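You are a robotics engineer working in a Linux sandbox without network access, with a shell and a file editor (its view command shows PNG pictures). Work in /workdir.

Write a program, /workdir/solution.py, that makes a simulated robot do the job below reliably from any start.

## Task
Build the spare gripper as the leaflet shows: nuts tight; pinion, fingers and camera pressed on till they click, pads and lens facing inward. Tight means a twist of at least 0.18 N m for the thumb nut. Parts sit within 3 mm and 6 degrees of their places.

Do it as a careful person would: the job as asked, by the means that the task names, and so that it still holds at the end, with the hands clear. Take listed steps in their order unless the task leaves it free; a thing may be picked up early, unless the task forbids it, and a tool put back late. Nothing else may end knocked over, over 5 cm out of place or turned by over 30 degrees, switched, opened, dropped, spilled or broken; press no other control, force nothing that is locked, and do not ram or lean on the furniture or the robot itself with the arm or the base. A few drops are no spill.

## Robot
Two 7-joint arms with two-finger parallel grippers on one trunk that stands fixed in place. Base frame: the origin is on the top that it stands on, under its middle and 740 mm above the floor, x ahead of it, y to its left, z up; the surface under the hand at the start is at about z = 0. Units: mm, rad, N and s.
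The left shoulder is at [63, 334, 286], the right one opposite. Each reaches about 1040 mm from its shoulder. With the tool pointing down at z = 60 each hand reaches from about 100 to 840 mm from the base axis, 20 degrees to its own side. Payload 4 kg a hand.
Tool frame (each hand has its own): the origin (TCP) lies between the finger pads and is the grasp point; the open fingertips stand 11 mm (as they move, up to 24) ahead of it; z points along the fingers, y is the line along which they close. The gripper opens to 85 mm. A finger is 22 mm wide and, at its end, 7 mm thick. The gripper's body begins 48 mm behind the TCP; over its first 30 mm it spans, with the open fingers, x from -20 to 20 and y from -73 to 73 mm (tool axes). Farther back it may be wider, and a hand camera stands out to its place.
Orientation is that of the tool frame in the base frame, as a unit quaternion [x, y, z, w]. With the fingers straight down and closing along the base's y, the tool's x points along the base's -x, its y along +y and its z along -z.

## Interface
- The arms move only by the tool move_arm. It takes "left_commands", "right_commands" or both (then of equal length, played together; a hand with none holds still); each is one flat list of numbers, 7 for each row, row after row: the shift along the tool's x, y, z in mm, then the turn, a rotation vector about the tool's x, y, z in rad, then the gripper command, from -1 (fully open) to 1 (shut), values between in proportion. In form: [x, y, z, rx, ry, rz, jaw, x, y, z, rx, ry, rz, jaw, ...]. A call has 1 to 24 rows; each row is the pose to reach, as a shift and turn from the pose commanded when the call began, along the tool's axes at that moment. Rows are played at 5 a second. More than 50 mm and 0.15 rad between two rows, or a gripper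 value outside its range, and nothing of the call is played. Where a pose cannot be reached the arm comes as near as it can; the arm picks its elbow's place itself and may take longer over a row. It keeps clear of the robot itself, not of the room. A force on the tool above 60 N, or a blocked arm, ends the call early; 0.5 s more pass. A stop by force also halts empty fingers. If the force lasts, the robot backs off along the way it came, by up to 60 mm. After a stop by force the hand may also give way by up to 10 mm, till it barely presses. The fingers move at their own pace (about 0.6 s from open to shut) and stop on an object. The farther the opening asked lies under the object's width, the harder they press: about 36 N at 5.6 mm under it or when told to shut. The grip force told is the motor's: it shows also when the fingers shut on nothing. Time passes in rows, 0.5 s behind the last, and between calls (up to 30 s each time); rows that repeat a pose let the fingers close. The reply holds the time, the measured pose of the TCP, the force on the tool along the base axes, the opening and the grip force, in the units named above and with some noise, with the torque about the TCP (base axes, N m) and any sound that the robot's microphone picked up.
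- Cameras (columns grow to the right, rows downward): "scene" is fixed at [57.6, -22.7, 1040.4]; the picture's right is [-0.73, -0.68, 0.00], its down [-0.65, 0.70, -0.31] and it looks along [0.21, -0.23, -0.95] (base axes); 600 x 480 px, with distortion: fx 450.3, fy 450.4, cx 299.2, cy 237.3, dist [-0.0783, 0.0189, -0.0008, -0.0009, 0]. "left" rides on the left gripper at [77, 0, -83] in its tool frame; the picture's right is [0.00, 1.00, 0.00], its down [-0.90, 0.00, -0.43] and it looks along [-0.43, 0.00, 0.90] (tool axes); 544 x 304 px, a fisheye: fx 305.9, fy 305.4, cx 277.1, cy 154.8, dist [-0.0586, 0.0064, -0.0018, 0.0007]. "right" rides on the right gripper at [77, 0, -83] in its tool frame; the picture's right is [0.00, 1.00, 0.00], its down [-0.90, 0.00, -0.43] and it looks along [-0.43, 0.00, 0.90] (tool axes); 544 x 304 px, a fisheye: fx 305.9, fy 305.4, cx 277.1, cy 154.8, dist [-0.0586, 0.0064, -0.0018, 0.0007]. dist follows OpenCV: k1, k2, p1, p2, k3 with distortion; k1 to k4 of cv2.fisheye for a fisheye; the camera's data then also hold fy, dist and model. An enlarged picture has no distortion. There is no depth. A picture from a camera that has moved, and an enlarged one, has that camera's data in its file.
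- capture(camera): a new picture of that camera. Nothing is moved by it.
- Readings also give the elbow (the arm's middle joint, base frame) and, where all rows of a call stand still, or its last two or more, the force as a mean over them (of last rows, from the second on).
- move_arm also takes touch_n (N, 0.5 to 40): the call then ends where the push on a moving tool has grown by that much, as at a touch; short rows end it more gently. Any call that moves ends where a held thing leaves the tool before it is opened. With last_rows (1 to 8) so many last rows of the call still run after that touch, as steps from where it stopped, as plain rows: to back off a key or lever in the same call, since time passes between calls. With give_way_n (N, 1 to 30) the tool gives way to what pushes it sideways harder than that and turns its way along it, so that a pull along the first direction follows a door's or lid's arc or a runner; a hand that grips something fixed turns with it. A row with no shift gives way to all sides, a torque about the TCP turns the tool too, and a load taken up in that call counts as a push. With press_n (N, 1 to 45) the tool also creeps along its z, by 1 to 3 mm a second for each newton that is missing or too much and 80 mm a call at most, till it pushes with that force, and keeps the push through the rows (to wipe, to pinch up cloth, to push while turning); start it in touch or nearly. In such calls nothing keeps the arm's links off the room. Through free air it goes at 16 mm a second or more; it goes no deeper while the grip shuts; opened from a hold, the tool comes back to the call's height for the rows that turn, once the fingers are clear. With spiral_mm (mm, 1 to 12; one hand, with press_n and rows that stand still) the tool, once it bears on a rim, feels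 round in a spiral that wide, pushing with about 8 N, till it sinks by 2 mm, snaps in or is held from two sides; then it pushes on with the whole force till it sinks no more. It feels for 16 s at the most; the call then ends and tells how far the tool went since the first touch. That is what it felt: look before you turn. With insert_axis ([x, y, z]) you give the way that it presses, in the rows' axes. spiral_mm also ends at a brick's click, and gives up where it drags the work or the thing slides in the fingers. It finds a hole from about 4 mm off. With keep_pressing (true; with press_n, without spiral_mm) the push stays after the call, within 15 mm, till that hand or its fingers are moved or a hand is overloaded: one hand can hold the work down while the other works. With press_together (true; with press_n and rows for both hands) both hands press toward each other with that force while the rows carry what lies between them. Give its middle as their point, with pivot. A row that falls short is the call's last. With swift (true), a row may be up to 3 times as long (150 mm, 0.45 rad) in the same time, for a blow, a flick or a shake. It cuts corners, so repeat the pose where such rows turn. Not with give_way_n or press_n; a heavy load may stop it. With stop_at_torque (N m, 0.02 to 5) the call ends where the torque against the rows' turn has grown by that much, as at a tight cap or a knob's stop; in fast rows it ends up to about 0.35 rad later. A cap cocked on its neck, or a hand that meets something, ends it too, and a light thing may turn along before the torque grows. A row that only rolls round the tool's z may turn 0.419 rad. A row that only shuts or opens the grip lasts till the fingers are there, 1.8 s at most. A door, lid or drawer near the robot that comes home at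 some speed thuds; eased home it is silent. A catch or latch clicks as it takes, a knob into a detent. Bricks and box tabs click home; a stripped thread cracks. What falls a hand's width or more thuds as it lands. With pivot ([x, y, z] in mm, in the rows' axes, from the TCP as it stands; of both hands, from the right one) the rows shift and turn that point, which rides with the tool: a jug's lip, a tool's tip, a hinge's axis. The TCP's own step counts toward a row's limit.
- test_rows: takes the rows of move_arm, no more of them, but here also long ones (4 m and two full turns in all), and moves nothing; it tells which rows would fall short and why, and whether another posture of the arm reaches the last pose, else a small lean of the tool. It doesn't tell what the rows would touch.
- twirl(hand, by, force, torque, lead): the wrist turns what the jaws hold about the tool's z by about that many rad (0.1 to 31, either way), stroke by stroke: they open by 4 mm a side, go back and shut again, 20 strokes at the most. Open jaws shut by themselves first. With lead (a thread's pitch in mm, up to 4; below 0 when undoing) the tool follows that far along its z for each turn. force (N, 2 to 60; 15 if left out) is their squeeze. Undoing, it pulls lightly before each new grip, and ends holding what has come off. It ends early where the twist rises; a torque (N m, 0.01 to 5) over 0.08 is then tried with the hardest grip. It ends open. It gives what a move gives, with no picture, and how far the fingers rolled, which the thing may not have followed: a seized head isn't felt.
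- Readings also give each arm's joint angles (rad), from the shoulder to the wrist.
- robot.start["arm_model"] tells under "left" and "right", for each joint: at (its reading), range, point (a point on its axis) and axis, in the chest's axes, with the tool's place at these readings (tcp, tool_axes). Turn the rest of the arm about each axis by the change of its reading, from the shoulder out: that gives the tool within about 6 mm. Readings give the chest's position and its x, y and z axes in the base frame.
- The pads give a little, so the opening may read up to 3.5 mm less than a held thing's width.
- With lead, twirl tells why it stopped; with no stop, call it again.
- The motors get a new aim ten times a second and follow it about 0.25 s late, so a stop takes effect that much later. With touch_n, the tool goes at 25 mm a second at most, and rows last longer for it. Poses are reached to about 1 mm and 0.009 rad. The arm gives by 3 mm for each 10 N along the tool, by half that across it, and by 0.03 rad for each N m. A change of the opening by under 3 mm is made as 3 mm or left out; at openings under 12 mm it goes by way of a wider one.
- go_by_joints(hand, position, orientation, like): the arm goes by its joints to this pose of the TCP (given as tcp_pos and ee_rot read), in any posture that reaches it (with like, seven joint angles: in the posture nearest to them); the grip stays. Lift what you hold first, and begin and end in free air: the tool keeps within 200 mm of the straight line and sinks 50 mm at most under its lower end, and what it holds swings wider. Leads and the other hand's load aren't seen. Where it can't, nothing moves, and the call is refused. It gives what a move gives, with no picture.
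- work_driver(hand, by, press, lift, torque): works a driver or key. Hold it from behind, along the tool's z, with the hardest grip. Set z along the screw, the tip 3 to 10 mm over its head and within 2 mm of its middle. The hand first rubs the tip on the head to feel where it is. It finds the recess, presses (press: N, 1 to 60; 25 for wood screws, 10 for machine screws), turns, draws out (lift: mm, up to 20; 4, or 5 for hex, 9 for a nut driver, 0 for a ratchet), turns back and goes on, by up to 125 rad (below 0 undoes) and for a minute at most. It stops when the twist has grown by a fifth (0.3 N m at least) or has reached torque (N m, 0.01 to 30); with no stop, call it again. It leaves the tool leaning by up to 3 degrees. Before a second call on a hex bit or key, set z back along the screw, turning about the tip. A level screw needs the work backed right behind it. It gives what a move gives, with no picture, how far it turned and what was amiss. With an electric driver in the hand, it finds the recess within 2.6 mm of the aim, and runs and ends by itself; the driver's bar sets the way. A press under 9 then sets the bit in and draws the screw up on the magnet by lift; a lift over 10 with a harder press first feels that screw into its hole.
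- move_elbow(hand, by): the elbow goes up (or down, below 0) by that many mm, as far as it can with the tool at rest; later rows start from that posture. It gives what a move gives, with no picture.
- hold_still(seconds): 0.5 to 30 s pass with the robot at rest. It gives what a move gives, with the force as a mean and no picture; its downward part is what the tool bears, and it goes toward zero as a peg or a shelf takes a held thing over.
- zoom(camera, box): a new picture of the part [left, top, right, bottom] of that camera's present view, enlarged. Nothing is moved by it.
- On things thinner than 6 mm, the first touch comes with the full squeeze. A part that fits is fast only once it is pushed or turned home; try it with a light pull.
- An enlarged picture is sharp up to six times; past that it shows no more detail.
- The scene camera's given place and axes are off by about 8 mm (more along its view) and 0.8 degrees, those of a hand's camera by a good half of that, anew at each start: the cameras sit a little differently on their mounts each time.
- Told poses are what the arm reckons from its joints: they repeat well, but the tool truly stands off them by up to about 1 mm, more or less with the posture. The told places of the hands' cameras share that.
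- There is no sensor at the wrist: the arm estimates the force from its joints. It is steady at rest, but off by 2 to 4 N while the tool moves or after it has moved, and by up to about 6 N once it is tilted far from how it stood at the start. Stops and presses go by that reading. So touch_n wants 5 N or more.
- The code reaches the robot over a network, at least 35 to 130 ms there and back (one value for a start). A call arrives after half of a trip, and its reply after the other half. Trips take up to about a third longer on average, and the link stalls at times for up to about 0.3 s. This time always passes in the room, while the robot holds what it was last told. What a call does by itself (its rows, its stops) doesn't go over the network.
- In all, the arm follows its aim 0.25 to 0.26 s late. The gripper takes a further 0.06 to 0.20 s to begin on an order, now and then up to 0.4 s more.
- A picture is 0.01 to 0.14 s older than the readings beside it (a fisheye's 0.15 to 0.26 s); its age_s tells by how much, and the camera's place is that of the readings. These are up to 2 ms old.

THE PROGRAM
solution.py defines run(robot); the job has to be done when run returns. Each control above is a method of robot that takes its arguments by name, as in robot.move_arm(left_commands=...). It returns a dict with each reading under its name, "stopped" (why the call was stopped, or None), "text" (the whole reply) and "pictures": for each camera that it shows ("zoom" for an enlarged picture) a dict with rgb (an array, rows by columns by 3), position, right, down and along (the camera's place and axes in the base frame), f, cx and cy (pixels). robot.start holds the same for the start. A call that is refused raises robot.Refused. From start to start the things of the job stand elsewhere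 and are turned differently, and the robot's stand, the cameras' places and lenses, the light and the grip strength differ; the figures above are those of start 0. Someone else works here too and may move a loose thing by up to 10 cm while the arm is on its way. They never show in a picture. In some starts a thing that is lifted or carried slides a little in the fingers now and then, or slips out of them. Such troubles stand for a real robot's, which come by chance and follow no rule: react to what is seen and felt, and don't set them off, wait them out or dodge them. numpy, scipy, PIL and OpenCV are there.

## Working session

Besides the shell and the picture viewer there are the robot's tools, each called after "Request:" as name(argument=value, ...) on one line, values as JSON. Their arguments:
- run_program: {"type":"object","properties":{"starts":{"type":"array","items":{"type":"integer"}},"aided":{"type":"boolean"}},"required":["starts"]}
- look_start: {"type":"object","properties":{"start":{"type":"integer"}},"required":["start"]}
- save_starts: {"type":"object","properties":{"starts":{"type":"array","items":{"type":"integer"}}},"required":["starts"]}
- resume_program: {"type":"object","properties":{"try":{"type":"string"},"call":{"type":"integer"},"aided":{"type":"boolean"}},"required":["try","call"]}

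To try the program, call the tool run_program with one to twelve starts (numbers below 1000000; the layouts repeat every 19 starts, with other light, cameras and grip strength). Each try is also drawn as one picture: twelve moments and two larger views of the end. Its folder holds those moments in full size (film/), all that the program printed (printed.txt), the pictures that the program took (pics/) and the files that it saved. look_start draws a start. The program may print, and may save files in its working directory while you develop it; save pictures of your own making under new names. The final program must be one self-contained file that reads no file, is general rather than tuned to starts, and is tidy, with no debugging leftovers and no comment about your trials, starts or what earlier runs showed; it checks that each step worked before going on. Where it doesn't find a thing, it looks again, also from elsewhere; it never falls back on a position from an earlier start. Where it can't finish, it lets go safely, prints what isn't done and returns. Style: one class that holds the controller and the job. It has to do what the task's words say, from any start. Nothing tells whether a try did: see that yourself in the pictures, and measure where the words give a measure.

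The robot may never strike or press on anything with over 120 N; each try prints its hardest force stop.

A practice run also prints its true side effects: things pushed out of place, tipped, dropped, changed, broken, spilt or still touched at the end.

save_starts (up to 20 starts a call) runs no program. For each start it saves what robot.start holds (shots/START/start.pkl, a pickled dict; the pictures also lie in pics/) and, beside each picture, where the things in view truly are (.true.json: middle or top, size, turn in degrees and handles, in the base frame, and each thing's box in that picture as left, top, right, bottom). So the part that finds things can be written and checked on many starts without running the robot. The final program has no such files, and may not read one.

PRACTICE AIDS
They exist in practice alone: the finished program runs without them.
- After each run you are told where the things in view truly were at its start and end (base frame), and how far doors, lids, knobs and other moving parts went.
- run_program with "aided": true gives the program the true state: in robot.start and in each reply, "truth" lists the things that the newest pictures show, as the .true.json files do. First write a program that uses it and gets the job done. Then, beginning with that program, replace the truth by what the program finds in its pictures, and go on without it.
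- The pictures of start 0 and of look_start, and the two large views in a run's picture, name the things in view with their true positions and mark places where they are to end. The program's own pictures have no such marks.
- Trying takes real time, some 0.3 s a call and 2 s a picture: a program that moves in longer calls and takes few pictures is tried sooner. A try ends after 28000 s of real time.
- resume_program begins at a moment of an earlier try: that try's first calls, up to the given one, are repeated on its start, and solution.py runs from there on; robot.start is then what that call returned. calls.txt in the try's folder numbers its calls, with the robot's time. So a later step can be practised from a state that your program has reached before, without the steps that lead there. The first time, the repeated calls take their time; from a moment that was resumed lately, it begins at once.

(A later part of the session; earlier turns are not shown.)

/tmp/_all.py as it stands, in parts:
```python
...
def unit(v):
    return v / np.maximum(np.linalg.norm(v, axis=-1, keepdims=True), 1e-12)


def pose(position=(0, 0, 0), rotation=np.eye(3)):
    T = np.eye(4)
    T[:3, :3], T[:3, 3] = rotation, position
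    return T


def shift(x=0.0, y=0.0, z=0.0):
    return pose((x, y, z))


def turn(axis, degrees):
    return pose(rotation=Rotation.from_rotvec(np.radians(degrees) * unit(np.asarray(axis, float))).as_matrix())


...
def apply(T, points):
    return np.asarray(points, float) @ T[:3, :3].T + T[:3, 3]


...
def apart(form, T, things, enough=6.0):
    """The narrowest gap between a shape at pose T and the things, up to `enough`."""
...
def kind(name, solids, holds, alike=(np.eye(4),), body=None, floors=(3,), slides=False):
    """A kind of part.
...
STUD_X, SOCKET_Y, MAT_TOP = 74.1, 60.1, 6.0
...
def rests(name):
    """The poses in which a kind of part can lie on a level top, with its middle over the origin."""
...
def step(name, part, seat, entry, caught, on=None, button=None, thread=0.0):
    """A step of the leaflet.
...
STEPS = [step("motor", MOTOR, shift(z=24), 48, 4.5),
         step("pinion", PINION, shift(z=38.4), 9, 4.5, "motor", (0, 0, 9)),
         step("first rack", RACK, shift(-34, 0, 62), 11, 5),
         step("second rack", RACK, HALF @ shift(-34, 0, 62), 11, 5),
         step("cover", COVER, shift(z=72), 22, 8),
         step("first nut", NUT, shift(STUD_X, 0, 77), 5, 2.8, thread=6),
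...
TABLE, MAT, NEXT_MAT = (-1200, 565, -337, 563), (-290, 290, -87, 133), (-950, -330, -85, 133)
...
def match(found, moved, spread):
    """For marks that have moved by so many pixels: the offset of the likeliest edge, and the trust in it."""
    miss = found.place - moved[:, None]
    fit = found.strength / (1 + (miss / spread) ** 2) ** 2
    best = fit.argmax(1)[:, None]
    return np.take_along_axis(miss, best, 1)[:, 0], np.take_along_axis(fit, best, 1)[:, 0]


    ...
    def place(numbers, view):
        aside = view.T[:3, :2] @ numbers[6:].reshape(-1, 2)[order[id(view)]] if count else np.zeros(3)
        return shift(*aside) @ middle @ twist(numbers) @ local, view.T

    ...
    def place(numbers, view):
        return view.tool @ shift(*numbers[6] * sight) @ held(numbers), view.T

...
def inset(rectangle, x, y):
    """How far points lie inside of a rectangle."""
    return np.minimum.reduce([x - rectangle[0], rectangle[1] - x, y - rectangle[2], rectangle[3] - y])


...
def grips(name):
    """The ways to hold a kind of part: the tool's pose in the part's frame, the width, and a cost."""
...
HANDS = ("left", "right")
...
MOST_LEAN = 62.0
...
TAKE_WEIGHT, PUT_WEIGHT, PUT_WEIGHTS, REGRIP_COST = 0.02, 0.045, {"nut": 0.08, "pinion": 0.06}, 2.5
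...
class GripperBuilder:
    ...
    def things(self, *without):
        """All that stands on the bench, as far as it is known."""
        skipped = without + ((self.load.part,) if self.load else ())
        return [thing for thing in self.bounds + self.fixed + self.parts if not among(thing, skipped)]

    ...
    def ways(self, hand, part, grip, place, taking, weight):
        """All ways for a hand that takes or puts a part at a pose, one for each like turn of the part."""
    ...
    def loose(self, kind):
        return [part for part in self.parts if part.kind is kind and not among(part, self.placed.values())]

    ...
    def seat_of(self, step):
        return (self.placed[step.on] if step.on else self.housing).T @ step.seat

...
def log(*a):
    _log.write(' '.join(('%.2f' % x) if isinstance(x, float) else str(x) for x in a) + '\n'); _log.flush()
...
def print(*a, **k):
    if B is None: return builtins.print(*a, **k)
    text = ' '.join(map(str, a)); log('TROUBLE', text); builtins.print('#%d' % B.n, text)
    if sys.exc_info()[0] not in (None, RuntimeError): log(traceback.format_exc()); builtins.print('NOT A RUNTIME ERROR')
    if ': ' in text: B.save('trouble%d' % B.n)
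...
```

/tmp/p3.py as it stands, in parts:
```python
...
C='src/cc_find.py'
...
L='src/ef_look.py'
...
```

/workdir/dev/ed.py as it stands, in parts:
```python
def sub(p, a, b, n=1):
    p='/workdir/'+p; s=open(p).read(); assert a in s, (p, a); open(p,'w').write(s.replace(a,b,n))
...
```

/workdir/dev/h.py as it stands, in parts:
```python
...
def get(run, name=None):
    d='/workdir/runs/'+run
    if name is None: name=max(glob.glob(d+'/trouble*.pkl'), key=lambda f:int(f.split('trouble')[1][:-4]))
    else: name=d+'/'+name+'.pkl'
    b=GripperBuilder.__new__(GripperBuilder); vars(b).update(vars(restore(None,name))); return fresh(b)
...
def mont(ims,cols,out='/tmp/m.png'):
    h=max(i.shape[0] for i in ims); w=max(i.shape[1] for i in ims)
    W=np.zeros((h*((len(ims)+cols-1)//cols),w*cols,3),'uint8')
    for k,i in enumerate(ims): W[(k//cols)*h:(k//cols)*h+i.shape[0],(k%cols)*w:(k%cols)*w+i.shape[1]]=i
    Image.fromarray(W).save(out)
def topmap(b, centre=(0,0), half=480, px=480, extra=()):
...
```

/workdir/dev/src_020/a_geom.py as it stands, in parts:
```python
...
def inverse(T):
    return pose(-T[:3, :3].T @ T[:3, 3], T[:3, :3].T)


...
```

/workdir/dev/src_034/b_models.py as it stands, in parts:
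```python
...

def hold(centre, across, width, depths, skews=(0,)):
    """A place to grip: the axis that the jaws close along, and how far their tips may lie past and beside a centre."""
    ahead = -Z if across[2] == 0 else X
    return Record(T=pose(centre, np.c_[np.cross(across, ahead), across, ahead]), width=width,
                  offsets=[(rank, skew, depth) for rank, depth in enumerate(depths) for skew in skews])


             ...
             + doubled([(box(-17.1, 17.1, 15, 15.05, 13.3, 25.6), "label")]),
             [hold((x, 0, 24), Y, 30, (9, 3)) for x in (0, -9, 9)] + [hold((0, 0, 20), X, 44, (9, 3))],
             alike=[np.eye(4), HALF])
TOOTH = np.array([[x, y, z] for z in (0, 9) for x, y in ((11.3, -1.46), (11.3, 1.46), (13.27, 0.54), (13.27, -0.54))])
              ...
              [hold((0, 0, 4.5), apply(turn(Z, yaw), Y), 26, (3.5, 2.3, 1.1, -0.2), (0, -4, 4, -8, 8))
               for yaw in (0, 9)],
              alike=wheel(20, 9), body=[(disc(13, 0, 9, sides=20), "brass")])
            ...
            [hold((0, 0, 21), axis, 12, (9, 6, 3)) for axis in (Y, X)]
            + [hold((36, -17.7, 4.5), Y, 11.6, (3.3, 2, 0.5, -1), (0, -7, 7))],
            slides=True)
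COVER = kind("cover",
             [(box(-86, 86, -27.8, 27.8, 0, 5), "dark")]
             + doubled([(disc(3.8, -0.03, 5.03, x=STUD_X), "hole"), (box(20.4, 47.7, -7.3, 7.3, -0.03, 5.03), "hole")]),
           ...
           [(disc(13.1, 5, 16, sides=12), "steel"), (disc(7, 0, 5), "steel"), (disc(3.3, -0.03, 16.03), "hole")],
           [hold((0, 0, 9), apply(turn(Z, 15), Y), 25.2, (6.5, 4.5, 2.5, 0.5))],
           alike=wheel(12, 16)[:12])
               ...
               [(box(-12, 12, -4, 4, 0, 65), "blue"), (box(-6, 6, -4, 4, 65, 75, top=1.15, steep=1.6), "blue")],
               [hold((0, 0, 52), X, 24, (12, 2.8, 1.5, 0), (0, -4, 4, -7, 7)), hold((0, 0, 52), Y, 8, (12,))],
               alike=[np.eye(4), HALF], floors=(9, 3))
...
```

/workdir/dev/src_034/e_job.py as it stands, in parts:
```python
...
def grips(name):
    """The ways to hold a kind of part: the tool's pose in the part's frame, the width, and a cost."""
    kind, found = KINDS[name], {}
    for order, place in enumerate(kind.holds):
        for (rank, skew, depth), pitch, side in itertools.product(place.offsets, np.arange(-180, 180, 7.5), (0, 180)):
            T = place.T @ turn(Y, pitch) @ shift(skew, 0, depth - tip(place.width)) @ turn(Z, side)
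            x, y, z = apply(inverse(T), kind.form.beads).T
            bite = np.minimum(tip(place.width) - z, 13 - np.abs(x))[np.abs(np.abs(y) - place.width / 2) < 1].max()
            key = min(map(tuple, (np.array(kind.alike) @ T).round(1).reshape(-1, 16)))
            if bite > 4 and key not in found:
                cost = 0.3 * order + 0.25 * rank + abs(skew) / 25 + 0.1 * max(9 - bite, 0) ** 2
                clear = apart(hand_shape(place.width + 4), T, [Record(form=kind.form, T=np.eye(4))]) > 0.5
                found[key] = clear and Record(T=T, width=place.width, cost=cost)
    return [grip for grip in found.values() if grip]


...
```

```bash
cd /workdir; cat src/cc_find.py
```

```text
# ---------------------------------------------------------------- finding things by colour
# Tones are lightness, warmth and greenness: logarithms of colour ratios, counted from the bare table's.

TONES = np.array([[1 / 3, 1, -0.5], [1 / 3, 0, 1], [1 / 3, -1, -0.5]], np.float32)
MAT_TONES = ((MAT, (0.1, 0.47, 0.04)), (NEXT_MAT, (0.0, 0.25, 0.15)))
PAINTS = {"dark": ((-9, 0.05, -0.1), (-0.2, 0.36, 0.07)), "grey": ((-0.9, 0.1, -0.1), (0.4, 0.35, 0.07)),
          "steel": ((-0.7, 0.09, -0.1), (9, 0.39, 0.07)), "cream": ((-0.6, 0.2, -0.1), (9, 0.41, 0.07)),
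          "brass": ((-9, 0.68, 0.12), (9, 9, 9)), "orange": ((-9, 0.75, -9), (9, 9, 0.14)),
          "blue": ((-9, -9, -9), (9, -0.12, 9)), "label": ((-9, 0.05, -0.1), (-0.9, 0.6, 0.09))}


def inset(rectangle, x, y):
    """How far points lie inside of a rectangle."""
    return np.minimum.reduce([x - rectangle[0], rectangle[1] - x, y - rectangle[2], rectangle[3] - y])


def bluest(view):
    """The tone of the bare table: that of the coolest large patch of a picture."""
    tones = cv2.resize(view.image, None, fx=1 / 6, fy=1 / 6, interpolation=cv2.INTER_AREA).reshape(-1, 3) @ TONES
    return np.median(tones[tones[:, 1] < np.percentile(tones[:, 1], 5) + 0.1], 0)


def tones_at(view, points):
    """Lightness, warmth and greenness at rows of points; not a number where the picture doesn't show them."""
    pixels = project(view, points)
    tones = sample(cv2.GaussianBlur(view.image, (0, 0), 1.5), pixels) @ TONES - bluest(view)
    return np.moveaxis(np.where(within(view, pixels)[..., None], tones, np.nan), -1, 0)


def find_bench(views):
    """The housing's frame, roughly, from where the pictures show the table and the two mats."""
    ground = np.dstack([*np.meshgrid(*[np.arange(-1600, 1601, 10)] * 2), np.zeros((321, 321))])
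    colours = 0
    for view in views:
        light, warmth, green = tones_at(view, ground)
        colours = colours + np.dstack([np.abs(warmth) < 0.09,
                                       (np.abs(warmth - 0.49) < 0.12) & (green < 0.1) & (light > -0.4),
                                       (np.abs(warmth - 0.26) < 0.14) & (green > 0.1)]).astype(np.float32)
    best, near = Record(score=-np.inf), ground[80:-80, 80:-80]
    for yaw in np.arange(0, 360, 2.5):
        x, y, _ = np.moveaxis(apply(turn(Z, -yaw), near), -1, 0)
        layout = np.select([inset(area, x, y)[..., None] > 0 for area in (MAT, NEXT_MAT, TABLE)],
                           np.array([(-3, 3, -1), (-3, -1, 3), (1, -2, -1)]), np.array((-2, 0, -1)))
        scores = cv2.matchTemplate(np.minimum(colours, 1), layout.astype(np.float32), cv2.TM_CCORR)
        if scores.max() > best.score:
            best = Record(score=scores.max(), T=shift(*near.reshape(-1, 3)[scores.argmax()]) @ turn(Z, yaw))
    return best.T


def find_housing(view, frame, blinds):
    """Fits the housing to a picture, searching round a rough pose."""
    scale = view.f[0] / np.linalg.norm(frame[:3, 3] - view.T[:3, 3])
    edges, shifts, fits = edge_maps(view, 2.5 * scale), np.mgrid[-60:61:3, -60:61:3, 0:1].reshape(3, -1).T, []
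    for yaw in range(-6, 7, 2):
        T = frame @ turn(Z, yaw)
        scores = edge_scores(view, edges, outline(HOUSING, T, view, blinds, 5 * scale), T, shifts)
        fits.append(fit_pose(HOUSING, shift(*shifts[scores.argmax()]) @ T, [view], [5, 5, 1, 0.1, 0.1, 2],
                             (5, 4, 3, 2, 1), blinds))
    return max(fits, key=merit)


def find_leaflet(views, frame):
    """Fits the leaflet that stands behind the kit, beginning where paper borders best on bare table."""
    up = np.linspace(0.05, 0.6, 8)[:, None] * [0, 133, 266] - [0, 97, 0]
    border = np.r_[np.linspace((-195, -97, 0), (195, -97, 0), 20), up - 210 * X, up + 210 * X]
    outward = np.repeat([-Y, -X, X], (20, 8, 8), 0)
    poses = np.array([frame @ shift(x, y) @ turn(Z, yaw) for x in range(-200, 231, 12) for y in range(280, 481, 12)
                      for yaw in range(-20, 21, 4)])
    scores = 0
    for view in views:
        bare = [np.abs(tones_at(view, (border + side * outward) @ poses[:, :3, :3].transpose(0, 2, 1)
                                + poses[:, None, :3, 3])[1]) for side in (9, -9)]
        scores = scores + ((bare[0] < 0.1) & (bare[1] > 0.14)).sum(1)
    return fit_pose(LEAFLET, poses[scores.argmax()], views, [12, 12, 0.1, 0.1, 0.1, 4], (12, 6, 3, 2))


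def shadow_mask(view, blinds):
    """The pixels that the (shape, pose) pairs cover."""
    mask = np.zeros(view.size[::-1], np.float32)
    for form, T in blinds:
        for beads in form.frames:
            points = apply(T, beads)
            pixels = project(view, points[(points - view.T[:3, 3]) @ view.T[:3, 2] > 32])
            if len(pixels) > 2:
                cv2.fillConvexPoly(mask, cv2.convexHull(pixels.round().astype(np.int32)), 1)
    return mask


def top_view(view, frame, centre, half, cell, height=3.0):
    """A picture laid flat on a square of the bench, with what differs there from the bare bench."""
    steps = np.arange(-half, half + 1, cell)
    x, y = np.meshgrid(centre[0] + steps, centre[1] + steps)
    points = apply(frame, np.stack([x, y, np.full_like(x, height)], 2))
    pixels = project(view, points)
    scale = view.f[0] / np.linalg.norm(points[len(x) // 2, len(x) // 2] - view.T[:3, 3])
    tones = sample(cv2.GaussianBlur(view.image, (0, 0), max(0.5 * cell * scale, 0.5)), pixels) @ TONES - view.table
    seen = within(view, pixels, 1) & (sample(view.mask, pixels) < 0.01) & (inset(TABLE, x, y) > 8)
    bare, rim = np.zeros_like(tones), np.zeros_like(seen)
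    for mat, tone in MAT_TONES:
        bare[inset(mat, x, y) > 0] = tone
        rim |= np.abs(inset(mat, x, y)) < 3 + 3 / scale
    odd = tones - bare
    sheen = cv2.medianBlur(np.clip(128 + 200 * odd[..., 1] * seen, 0, 255).astype(np.uint8), int(55 / cell) * 2 + 1)
    warmer = odd[..., 1] - np.clip((sheen - 128.0) / 200, -0.06, 0.1)
    strong = (tones[..., 1] > 0.7) | (tones[..., 1] < -0.15) | (tones[..., 0] < -0.85) | (tones[..., 0] > 0.55)
    return Record(x=x, y=y, points=points, tones=tones, odd=odd, known=seen & (strong | ~rim),
                  thing=seen & (strong | ~rim & (np.abs(warmer) > 0.07)))


def table_tone(top, earlier):
    """The bare table's tone in a top view that counts from an earlier one; that stays if too little bench shows."""
    odd = top.odd[top.known]
    if len(odd) < 150:
        return earlier
    warmths = np.linspace(-0.5, 0.5, 51)
    alike = np.abs(odd[:, 1] - warmths[:, None]) < 0.05
    return earlier + np.median(odd[alike[alike.sum(1).argmax()]], 0)


def painted(top, paints):
    """Where a top view shows a thing of one of these paints."""
    ranges = [PAINTS[paint] for paint in paints if paint in PAINTS]
    return top.thing & np.any([((top.tones > low) & (top.tones < high)).all(2) for low, high in ranges], 0)


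def blobs(top, cell):
    """Patches of a top view that may be parts, each with the kinds that its colour allows."""
    found, solid = [], np.ones((int(5 / cell) + 1,) * 2, np.uint8)
    for paints in (("brass",), ("orange",), ("blue",), ("dark", "grey", "steel", "cream")):
        labels, count = ndimage.label(cv2.morphologyEx(painted(top, paints).astype(np.uint8), cv2.MORPH_OPEN, solid))
        for label in np.flatnonzero(np.bincount(labels.ravel())[1:] * cell ** 2 > 110) + 1:
            patch = labels == label
            kinds = [kind for kind in KINDS.values()
                     if kind.paint in paints and painted(top, [kind.paint])[patch].mean() > 0.2]
            found.append(Record(points=top.points[patch], kinds=kinds))
    return found


def match_outlines(kind, poses, views, tops, frame):
    """Slides the shadows of poses over top views; gives each one's best score and the pose moved to that place."""
    solids = [corners for corners, paint in kind.form.solids if paint != "hole"]
    ends, corners = np.cumsum([len(c) for c in solids])[:-1], np.concatenate(solids)
    found = []
    for T in poses:
        if kind.paint == "steel" and abs(T[2, 2]) > 0.6:  # Its sides mirror the bench, so only the upper face shows.
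            body = solids[0]
            ends, corners = [], body[(body[:, 2] - body[:, 2].mean()) * T[2, 2] > 0]
        elif kind.paint == "steel":
            ends, corners = [], solids[0]
        score, pull, firmness = 0.0, np.zeros(3), np.diag([1e-4, 1e-4, 0.01])
        middle = apply(T, kind.form.middle)
        for view, top in zip(views, tops):
            eye, points = view.T[:3, 3], np.r_[apply(T, corners), [middle]]
            flat = eye + (points - eye) * ((top.points[0, 0, 2] - eye[2]) / (points[:, 2] - eye[2]))[:, None]
            cells = apply(inverse(frame), flat)[:, :2] / top.cell
            cells -= cells.min(0)
            stamp = np.zeros(np.minimum(cells.max(0)[::-1].astype(int) + 2, top.x.shape), np.float32)
            for part in np.split((16 * cells[:-1]).astype(np.int32), ends):
                cv2.fillConvexPoly(stamp, cv2.convexHull(part), 1, shift=4)
            fits = cv2.matchTemplate(top.evidence, stamp, cv2.TM_CCORR)
            best = np.unravel_index(fits.argmax(), fits.shape)
            spot = top.points[0, 0] + frame[:3, :2] @ (cells[-1] + best[::-1]) * top.cell
            across = np.eye(3) - np.outer(unit(spot - eye), unit(spot - eye))
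            score += fits[best] * top.cell ** 2
            pull += across @ (spot - middle)
            firmness += across
        found.append(Record(score=score, T=shift(*np.linalg.solve(firmness, pull)) @ T))
    return sorted(found, key=lambda guess: -guess.score)


def distinct(kind, guesses, degrees, count):
    """The first few guesses that are turned differently from each other."""
    kept = []
    for guess in guesses:
        if len(kept) < count and all(gap(nearest_alike(kind, guess.T, k.T), k.T)[1] > degrees for k in kept):
            kept.append(guess)
    return kept


def merit(fit):
    """By how many mm a fit's edges are borne out more than by chance."""
    return (fit.share - 0.5) * fit.length


def recognise(kind, views, frame, near, spread, blinds):
    """Poses of a part that lies within `spread` of a point of the surface under it, the likeliest first."""
    form, cell, tops = kind.form, max(kind.form.radius / 30, 1.0), []
    for view in views:
        away = near - view.T[:3, 3]
        spot = apply(inverse(frame), near + away * min(form.radius / 2, 20) / -away[2])
        top = top_view(view, frame, spot, 1.4 * form.radius + spread, cell, near[2])
        own = painted(top, set(kind.look.paints))
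        shaded = (-0.85 < top.odd[..., 0]) & (top.odd[..., 0] < -0.15) & (np.abs(top.odd[..., 1]) < 0.14)
        top.cell = cell
        top.evidence = np.select([own & shaded, own, top.thing, top.known], [0.2, 1, -0.1, -0.7]).astype(np.float32)
        tops.append(top)
    tilts = [turn(apply(turn(Z, azimuth), X), tilt) for azimuth in range(0, 360, 45) for tilt in (14, 28)]
    guesses = []
    for rest in rests(kind.name):
        period = kind.period if abs(rest[2, 2]) > 0.99 else 360
        yaws = np.linspace(0, period, int(period * form.radius / 350) + 1, endpoint=False)
        poses = [shift(*near) @ turn(Z, yaw) @ rest for yaw in yaws]
        guesses.append(distinct(kind, match_outlines(kind, poses, views, tops, frame), 40, 2))
    upright, guesses = guesses[0][0], sorted(sum(guesses, []), key=lambda guess: -guess.score)
    leaning = []
    for guess in distinct(kind, [upright] + guesses, 1, 4):
        middle = shift(*apply(guess.T, form.middle))
        poses = [middle @ tilt @ inverse(middle) @ guess.T for tilt in tilts]
        leaning += match_outlines(kind, poses, views, tops, frame)[:2]
    guesses = distinct(kind, [upright] + guesses[:7] + leaning, 5, 16)
    guesses = [guess for guess in guesses if guess.score > 0.6 * max(g.score for g in guesses) > 0]
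    scales = [view.f[0] / np.linalg.norm(near - view.T[:3, 3]) for view in views]
    maps = [edge_maps(view, 1.2 * scale) for view, scale in zip(views, scales)] if guesses else []
    shifts = np.mgrid[-6:6.1:1.5, -6:6.1:1.5, -4:4.1:2].reshape(3, -1).T
    fits = []
    for guess in guesses:
        scores = sum(edge_scores(view, edges, outline(kind.look, guess.T, view, blinds, 2.5 * scale), guess.T, shifts)
                     for view, edges, scale in zip(views, maps, scales))
        T = shift(*shifts[(scores * (1 - 0.01 * np.linalg.norm(shifts, axis=1))).argmax()]) @ guess.T
        fits.append(fit_pose(kind.look, T, views, [8, 8, 6, 12, 12, 12], (3.5, 2, 1.2), blinds))
    fits = [fit_pose(kind.look, fit.T @ spin, views, [6, 6, 4, 8, 8, 8], (1.2, 0.7, 0.4), blinds)
            for fit in distinct(kind, sorted(fits, key=merit, reverse=True), 4, 4) for spin in spins(kind)]
    for fit in fits:
        inside = [(sample(shadow_mask(view, [(kind.look, fit.T)]), project(view, top.points)) > 0.5) & top.known
                  for view, top in zip(views, tops)]
        filled = sum((top.thing & cells).sum() for top, cells in zip(tops, inside)) / max(np.sum(inside), 1)
        beads = apply(fit.T, form.beads)
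        shown = max((within(view, project(view, beads)) & ~hidden(view, beads, view.blinds + blinds)).mean()
                    for view in views)
        fit.share -= 0.7 * max((0.7 if kind.paint == "steel" else 0.87) - filled, 0) + max(0.6 - shown, 0)
    return distinct(kind, sorted(fits, key=merit, reverse=True), 20, 2)
```

```bash
cd /workdir; grep -n "LOCATED cover\|^plan" runs/034_start120/log.txt | sed -n 7,14p | cut -c1-200; awk 'NR>860' runs/034_start120/log.txt | grep -n "ident.*cover 0.[6-9]" | head -5 | cut -c1-200; cat > /tmp/t6.py <<'E'
exec(open('/workdir/dev/h.py').read())
d='/workdir/runs/034_start120/'
ims=[cv2.resize(cv2.imread(d+f)[...,::-1],(400,400)) for f in ('f073_0_ident.jpg','f077_0_ident.jpg','f143_0_ident.jpg')]
mont(ims,3)
E
python /tmp/t6.py
```

```text
305:LOCATED cover [204.23  88.14  19.68] tilt 0 TRUE [-0.6  0.8  1.9] tilt 0
306:plan 0.19 left leans 0.36 0.04 w 56 gc 0.00 hov 75 to [-0. -0. 72.] cpu 0.22
960:LOCATED cover [55.73 49.15 53.92] tilt 48 TRUE [ 0.   0.3 -0.2] tilt 48
961:plan 5.87 right leans 45.45 7.54 w 56 gc 2.35 hov 75 to [-0. -0. 72.] cpu 1.17
1002:plan 0.25 right leans 0.02 0.07 w 25.20 gc 0.00 hov 75 to [74.1  -0.01 83.  ] cpu 0.69
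1141:plan 1.17 right leans 0.02 0.02 w 25.20 gc 0.25 hov 100 to [-74.1  -0.   83. ] cpu 0.75
1284:plan 5.64 right leans 44.63 52.50 w 22 gc 0.55 hov 75 to [359.72 119.72  -0.  ] cpu 3.37
1317:plan 0.50 right leans 0.01 0.04 w 17.70 gc 0.00 hov 75 to [-34.45  -0.18  78.  ] cpu 0.03
91:ident 344 [127.  37.  15.] ['motor', 'cover'] cover 0.81/116 cover 0.41/-27 motor 0.42/-32 TRUE [-0.2 -0.6 -0.4] tilt 48 cpu 1.48
```

View /tmp/m.png

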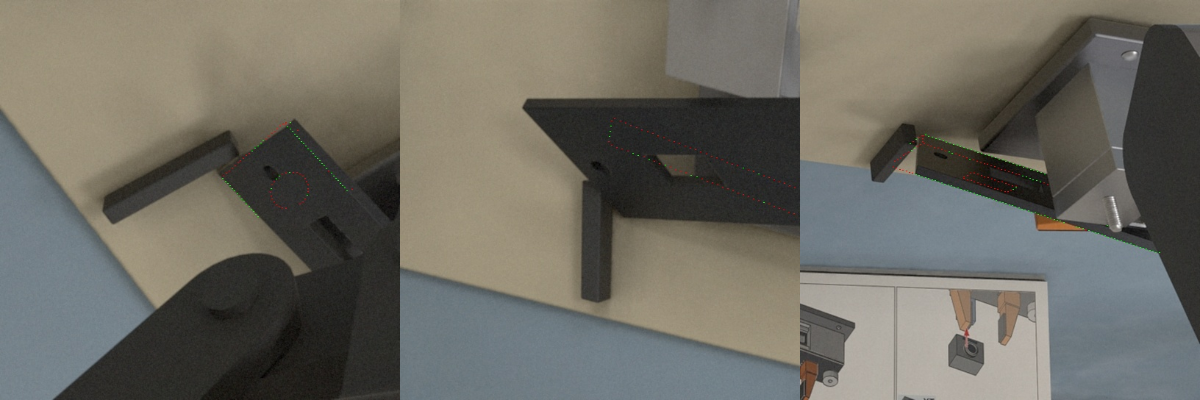

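```bash
cd /workdir; cat > dev/s_drop.py <<'E'
import re,glob,sys,numpy as np
n=0;runs=0;withdrop=0
for d in sorted(sum([glob.glob('/workdir/runs/%s_*'%a) for a in sys.argv[1:]],[])):
    try: L=open(d+'/log.txt').read().split('\n')
    except: continue
    if not L[0].startswith('===== getting'): continue
    runs+=1; pick=None; last=None; step=None; k=0
    for i,l in enumerate(L):
        if l.startswith('====='): step=' '.join(l.split()[1:-1])
        m=re.match(r'  #(\d+) ([\d.]+) (\w+) (\w) (\{.*?\})? ?\[(.*?)\] lean (\d+).* w ([\d.]+) g ([\d.]+)',l)
        if m:
            cur=(float(m[2]),np.array([float(x) for x in m[6].split()]),m[3])
            if "'touch_n': 18" in l: pick=last
            last=cur
        if l.startswith('TROUBLE') and re.search('not come up|held thing left|slipped out',l) and pick:
            nxt=next((x for x in L[i:] if x.startswith('LOCATED')),'')
            k+=1; print(d.split('/')[-1],step.ljust(13),'dt %4.1f'%(last[0]-pick[0]),last[2],'at',last[1].round().astype(int),'moved',(last[1]-pick[1]).round().astype(int),'->',re.sub(r' +',' ',nxt[8:].split('TRUE')[0]))
    n+=k; withdrop+=k>0
print(runs,withdrop,n)
E
python dev/s_drop.py 026 027 028 029 030 031 034
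```

```text
027_start57 second finger dt  1.3 move_ at [ 27   0 137] moved [0 0 1] -> finger [-79.24 180.12 34.75] tilt 0 
027_start63 second finger dt  8.6 go_by at [190 -17 148] moved [-116   60  118] -> finger [ 237.27 -121.02 7.64] tilt 105 
027_start68 first finger  dt 66.3 go_by at [ 290 -231  107] moved [254 -75  82] -> finger [ 30.86 133.91 16.46] tilt 98 
029_start79 pinion        dt  1.8 move_ at [-11 152  49] moved [ 3  2 19] -> pinion [-17. 152.89 6.08] tilt 0 
029_start79 first finger  dt 11.9 go_by at [ 28 197 107] moved [101  68  72] -> finger [313.29 96.58 11.61] tilt 92 
029_start79 second finger dt  6.2 go_by at [367 -55 106] moved [-1 -6 75] -> finger [368.13 -48.62 8.16] tilt 106 
029_start79 second finger dt 10.4 go_by at [273 140 112] moved [-44 276  89] -> finger [232.15 211.71 11.99] tilt 88 
030_start102 motor         dt  2.6 move_ at [ 17 136 105] moved [ 0  0 55] -> motor [ 23.03 131.68 30.29] tilt 0 
030_start106 second finger dt 11.3 go_by at [393 -63 119] moved [ 359 -189   88] -> finger [519.52 54.34 11.71] tilt 89 
030_start98 first rack    dt  3.2 move_ at [ 24 158 121] moved [ 3  5 75] -> rack [-262.18 -213.25 16.78] tilt 0 
030_start98 second nut    dt  5.0 go_by at [-190 -338  152] moved [ -93 -118  126] -> 
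030_start99 first nut     dt  3.9 go_by at [-154  232  102] moved [ 0  0 75] -> nut [-293.36 -93.24 9.43] tilt 3 
031_start108 camera        dt  5.5 go_by at [ 216 -110  124] moved [ 7 29 93] -> camera [ 214.54 -117.34 15.26] tilt 0 
031_start113 first finger  dt  7.0 go_by at [ 15 120 154] moved [ -8 -66  95] -> finger [ 15.16 124.14 41.68] tilt 0 
031_start114 pinion        dt  4.6 go_by at [-196  143  106] moved [35 -6 77] -> pinion [-196.08 195.25 5.84] tilt 1 
031_start114 second finger dt  3.2 move_ at [170  16 109] moved [ 1 -3 76] -> finger [154.77 26.65 16.71] tilt 92 
034_start119 motor         dt  2.7 move_ at [-304   36  106] moved [ 0  0 56] -> motor [-306.97 38.81 27.55] tilt 9 
034_start119 motor         dt  3.1 move_ at [-312   35  125] moved [ 0 -3 78] -> motor [-318.8 -4.56 19.38] tilt 90 
034_start120 pinion        dt  2.8 move_ at [-243   83  102] moved [ 1  1 70] -> pinion [-237.64 93.77 11.57] tilt 0 
034_start120 cover         dt  7.1 go_by at [ 53  10 177] moved [-152  -78  144] -> cover [55.73 49.15 53.92] tilt 48 
034_start123 motor         dt  3.3 move_ at [-179  234  116] moved [ 1  0 75] -> motor [-80.84 205.36 16.76] tilt 91 
034_start123 pinion        dt  1.8 move_ at [-303  -30   50] moved [-4  2 19] -> pinion [-307.42 -43.46 5.78] tilt 0 
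034_start128 first rack    dt  7.1 go_by at [-52  54 143] moved [  84 -128  105] -> rack [-277.9 206.16 17.69] tilt 0 
034_start128 first rack    dt  5.6 go_by at [-254  154  141] moved [ 58 -46 103] -> rack [-40.03 112.29 15.18] tilt 130 
60 15 24
```

```bash
cd /workdir; cat > dev/mc.py <<'E'
exec(open('/workdir/dev/h.py').read())
import re
from multiprocessing import Pool
by={}
for f in sorted(glob.glob('/workdir/runs/03[014]*/getting_ready.pkl')):
    s=int(re.search(r'start(\d+)',f).group(1)); by[s%19]=f.split('/')[-2]
def state(k,si):
    b=get(by[k],'getting_ready'); b.failed=[]; b.shunned=[]
    for st in STEPS[:si]:
        part=b.loose(st.kind)[0]; part.T=b.seat_of(st); b.placed[st.name]=part
    return b,b.loose(STEPS[si].kind)[0]
def drop(b,part,rng):
    Hi=inverse(b.site); p0=apply(Hi,apply(part.T,part.form.middle))[:2]; things=b.things(part)+b.stand
    def at(xy,R):
        z=MAT_TOP if max(inset(MAT,*xy),inset(NEXT_MAT,*xy))>0 else 0
        T=b.site@shift(*xy,z)@R
        return T, apart(part.form,T,things+b.floors,1)>-.3
    while 1:
        R=rests(part.kind.name); R=turn(Z,rng.uniform(0,360))@R[rng.integers(len(R))]
        xy=p0*(1 if rng.random()<.55 else rng.uniform(0,1))+rng.normal(size=2)*20
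        T,ok=at(xy,R)
        if not ok: continue
        d=unit(rng.normal(size=2))
        for _ in range(int(rng.exponential(35)/2)):
            T2,ok=at(xy+2*d,R)
            if not ok: break
            xy=xy+2*d; T=T2
        if inset(TABLE,*xy)>10: return T
def can_take(b,part):
    G=grips(part.kind.name); ups=(part.T@np.array(part.kind.alike))[:,2,:3]
    le=np.degrees(np.arccos(np.clip(-ups@np.array([g.T[:3,2] for g in G]).T,-1,1))).min(0)
    for n in np.argsort(le):
        if le[n]>MOST_LEAN: break
        for h in HANDS:
            if b.ways(h,part,G[n],part.T,True,TAKE_WEIGHT): return True
    return False
def job(a):
    k,si,n=a; rng=np.random.default_rng(k*1000+si*50+n); b,part=state(k,si); part.T=drop(b,part,rng); t=time.process_time()
    return k,si,part.T,can_take(b,part),time.process_time()-t
if __name__=='__main__':
    J=[(k,si,n) for n in range(int(sys.argv[1])) for k in sorted(by) for si in range(11)]
    with Pool(2) as p: R=p.map(job,J,4)
    pickle.dump(R,open('/tmp/mc.pkl','wb'))
    for si,st in enumerate(STEPS):
        r=[x for x in R if x[1]==si]; builtins.print(st.name,len(r),sum(not x[3] for x in r),'%.1f'%max(x[4] for x in r))
E
time timeout 575 python dev/mc.py 4
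```

```text
real	9m35.009s
user	0m0.578s
sys	0m0.063s
```

```bash
cd /workdir; pkill -f dev/mc.py; export OMP_NUM_THREADS=1 OPENBLAS_NUM_THREADS=1; cat > /tmp/t7.py <<'E'
__name__='x'
exec(open('/workdir/dev/mc.py').read())
print(sorted(by))
for si in range(11):
    t=time.process_time(); r=job((3,si,0)); print(si,r[3],round(r[4],2),round(time.process_time()-t,2),flush=True)
E
timeout 200 python /tmp/t7.py
```

```text
(no output)
```

```bash
cd /workdir; export OMP_NUM_THREADS=1 OPENBLAS_NUM_THREADS=1; sed -i 's/apart(part.form,T,things+b.floors,1)>-.3/apart(part.form,shift(z=1.5)@T,things+b.floors,1)>0/' dev/mc.py; timeout 200 python /tmp/t7.py
```

```text
[0, 1, 2, 3, 4, 5, 6, 7, 8, 9, 10, 11, 12, 13, 14, 15, 16, 17, 18]
0 True 0.22 0.26
1 True 1.06 1.13
2 True 0.65 0.66
3 True 0.02 0.03
4 False 0.07 0.08
5 True 0.13 0.18
6 True 1.04 1.05
7 True 0.53 0.55
8 True 0.02 0.03
9 True 0.42 0.44
10 True 0.16 0.19
```

```bash
cd /workdir; export OMP_NUM_THREADS=1 OPENBLAS_NUM_THREADS=1; time timeout 575 python dev/mc.py 4
```

```text
motor 76 4 0.3
pinion 76 8 45.0
first rack 76 12 0.6
second rack 76 17 0.4
cover 76 26 0.1
first nut 76 9 3.5
second nut 76 7 3.0
first finger 76 4 0.7
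second finger 76 4 0.8
bracket 76 12 2.9
camera 76 3 0.5
real	3m30.165s
user	6m21.973s
sys	0m0.711s
```

```bash
cd /workdir; export OMP_NUM_THREADS=1 OPENBLAS_NUM_THREADS=1; cat > /tmp/t8.py <<'E'
__name__='x'
exec(open('/workdir/dev/mc.py').read())
from collections import defaultdict
R=pickle.load(open('/tmp/mc.pkl','rb')); C=defaultdict(lambda:[0,0])
for k,si,T,ok,t in R:
    key=(STEPS[si].kind.name,tuple((T[2,:3]*10).round().astype(int).tolist())); C[key][0]+=1; C[key][1]+=not ok
for k in sorted(C): print(k,C[k])
ims=[]
F=[r for r in R if not r[3]]
for k,si,T,ok,t in F[::4][:24]:
    b,p=state(k,si); p.T=T; c=apply(inverse(b.site)@T,p.form.middle); ims.append(topmap(b,c[:2],170,200,[p])); ims[-1][0]=0; ims[-1][:,0]=0
mont(ims,6)
E
timeout 200 python /tmp/t8.py
```

```text
('bracket', (0, 0, -10)) [30, 0]
('bracket', (0, 0, 10)) [20, 0]
('bracket', (0, 10, 0)) [15, 2]
('bracket', (10, 0, 0)) [11, 10]
('camera', (-10, 0, 0)) [10, 1]
('camera', (0, -10, 0)) [7, 0]
('camera', (0, 0, -10)) [8, 0]
('camera', (0, 0, 10)) [13, 2]
('camera', (0, 9, 5)) [12, 0]
('camera', (0, 10, 0)) [13, 0]
('camera', (10, 0, 0)) [13, 0]
('cover', (0, 10, 0)) [26, 26]
('cover', (10, 0, 0)) [50, 0]
('finger', (-10, 0, 0)) [24, 2]
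('finger', (0, -10, 0)) [27, 4]
('finger', (0, 0, 10)) [42, 0]
('finger', (0, 10, -1)) [1, 0]
('finger', (0, 10, 0)) [23, 1]
('finger', (10, 0, -3)) [35, 1]
('motor', (-10, 0, 0)) [14, 0]
('motor', (-5, 0, -9)) [11, 0]
('motor', (0, -10, 0)) [13, 4]
('motor', (0, 0, -10)) [23, 0]
('motor', (0, 0, 10)) [15, 0]
('nut', (0, 0, -10)) [48, 3]
('nut', (0, 0, 10)) [34, 2]
('nut', (6, -1, 8)) [34, 5]
('nut', (10, 3, 0)) [36, 6]
('pinion', (-10, 2, 0)) [32, 6]
('pinion', (0, 0, 10)) [44, 2]
('rack', (-3, -10, 0)) [27, 9]
('rack', (0, 0, 10)) [34, 0]
('rack', (0, 8, -6)) [34, 16]
('rack', (0, 10, 0)) [21, 4]
('rack', (10, 0, 0)) [36, 0]
```

View /tmp/m.png

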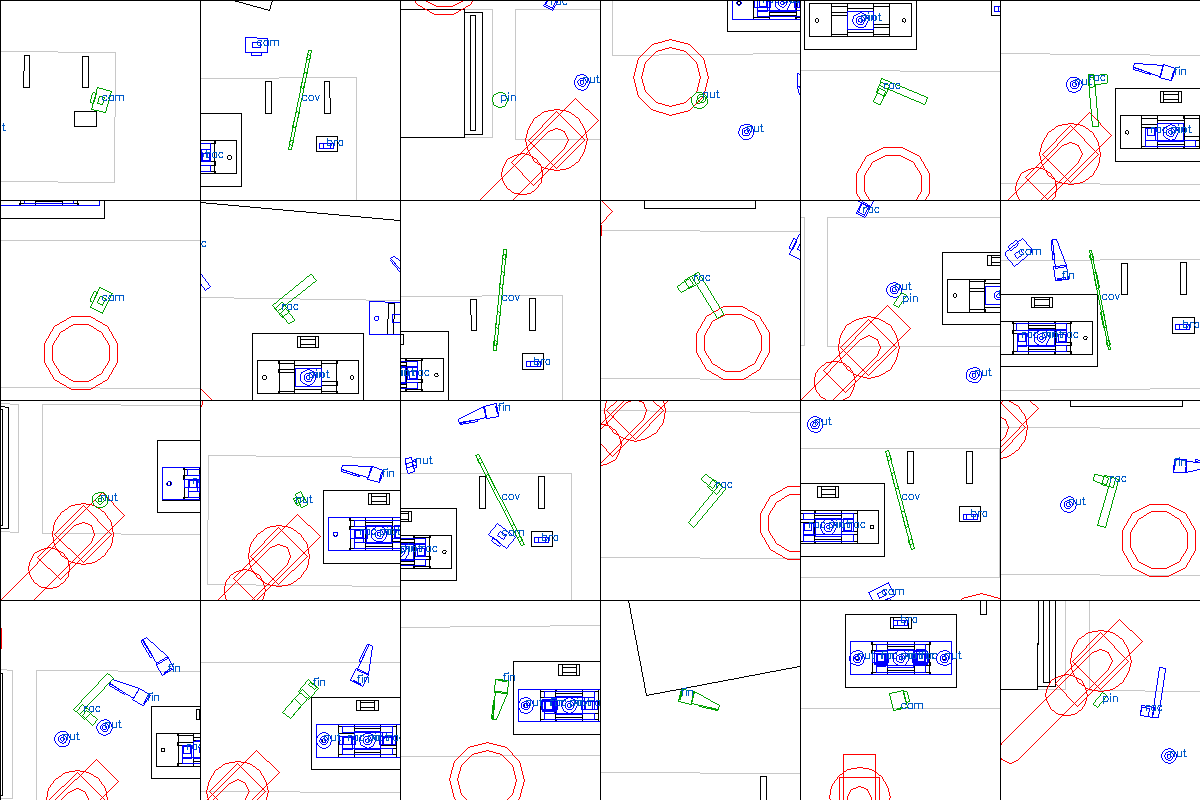

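```bash
cd /workdir; export OMP_NUM_THREADS=1 OPENBLAS_NUM_THREADS=1; python - <<'E'
exec(open('/workdir/dev/ed.py').read())
sub('src/b_models.py','''def hold(centre, across, width, depths, skews=(0,)):
    """A place to grip: the axis that the jaws close along, and how far their tips may lie past and beside a centre."""
    ahead = -Z if across[2] == 0 else X
    return Record(T=pose(centre, np.c_[np.cross(across, ahead), across, ahead]), width=width,
''','''def hold(centre, across, width, depths, skews=(0,), spare=False):
    """A place to grip: the axis that the jaws close along, and how far their tips may lie past and beside a centre."""
    ahead = -Z if across[2] == 0 else X
    return Record(T=pose(centre, np.c_[np.cross(across, ahead), across, ahead]), width=width, spare=spare,
''')
sub('src/b_models.py','''+ [hold((0, 0, 20), X, 44, (9, 3))],''','''+ [hold((0, 0, 20), X, 44, (9, 3))]
             + [hold((19, 0, 17.6), Z, 35.2, (9, 3), spare=True)],''')
sub('src/b_models.py','''               for yaw in (0, 9)],''','''               for yaw in (0, 9)] + [hold((0, 0, 4.5), Z, 9, (6, 0), spare=True)],''')
sub('src/b_models.py','''(3.3, 2, 0.5, -1), (0, -7, 7))],''','''(3.3, 2, 0.5, -1), (0, -7, 7))]
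            + [hold((0, -1, 4.5), X, 16.1, (6, 3, 0), (0, -4, 4), spare=True),
               hold((0, -8.2, 4.5), Y, 30.7, (3.3, 1), spare=True),
               hold((30, -18.4, 4.5), Z, 9.1, (4, 1), (0, -12, 12), spare=True)],''')
sub('src/b_models.py','''(6.5, 4.5, 2.5, 0.5))],''','''(6.5, 4.5, 2.5, 0.5)),
            hold((0, 0, 8), Z, 16, (6, 2), spare=True)],''')
sub('src/b_models.py','''hold((0, 0, 52), Y, 8, (12,))],''','''hold((0, 0, 52), Y, 8, (12,)),
                hold((0, 0, 25), X, 24, (2.8, 1.5, 0), spare=True), hold((0, 0, 35), Y, 8, (6,), spare=True)],''')
sub('src/e_job.py','''cost = 0.3 * order + 0.25 * rank''','''cost = 0.3 * order + 4 * place.spare + 0.25 * rank''')
E
cat > /tmp/t9.py <<'E'
nm=__name__; __name__='x'
exec(open('/workdir/dev/mc.py').read())
__name__=nm
from collections import defaultdict
def job2(r):
    global TAKE_SPREAD
    k,si,T,ok,t=r; b,p=state(k,si); p.T=T; out=[]
    for TAKE_SPREAD in (12,6):
        out.append(any(out) or can_take(b,p))
    return out
if __name__=='__main__':
    F=[r for r in pickle.load(open('/tmp/mc.pkl','rb')) if not r[3]]
    with Pool(2) as p: O=p.map(job2,F,1)
    C=defaultdict(lambda:np.zeros(3,int))
    for r,o in zip(F,O): C[(STEPS[r[1]].kind.name,tuple((r[2][2,:3]*10).round().astype(int).tolist()))]+=[1,not o[0],not o[1]]
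    for k in sorted(C): print(k,C[k])
    print(sum(C.values()))
    pickle.dump([(r,o) for r,o in zip(F,O)],open('/tmp/mc2.pkl','wb'))
E
time timeout 570 python /tmp/t9.py
```

```text
('bracket', (0, 10, 0)) [2 1 1]
('bracket', (10, 0, 0)) [10  0  0]
('camera', (-10, 0, 0)) [1 1 1]
('camera', (0, 0, 10)) [2 2 2]
('cover', (0, 10, 0)) [26 26 26]
('finger', (-10, 0, 0)) [2 2 2]
('finger', (0, -10, 0)) [4 4 3]
('finger', (0, 10, 0)) [1 1 1]
('finger', (10, 0, -3)) [1 1 1]
('motor', (0, -10, 0)) [4 0 0]
('nut', (0, 0, -10)) [3 3 3]
('nut', (0, 0, 10)) [2 2 1]
('nut', (6, -1, 8)) [5 5 3]
('nut', (10, 3, 0)) [6 3 3]
('pinion', (-10, 2, 0)) [6 4 4]
('pinion', (0, 0, 10)) [2 2 1]
('rack', (-3, -10, 0)) [9 0 0]
('rack', (0, 8, -6)) [16  0  0]
('rack', (0, 10, 0)) [4 0 0]
[106  57  52]
real	3m21.284s
user	5m16.418s
sys	0m0.284s
```

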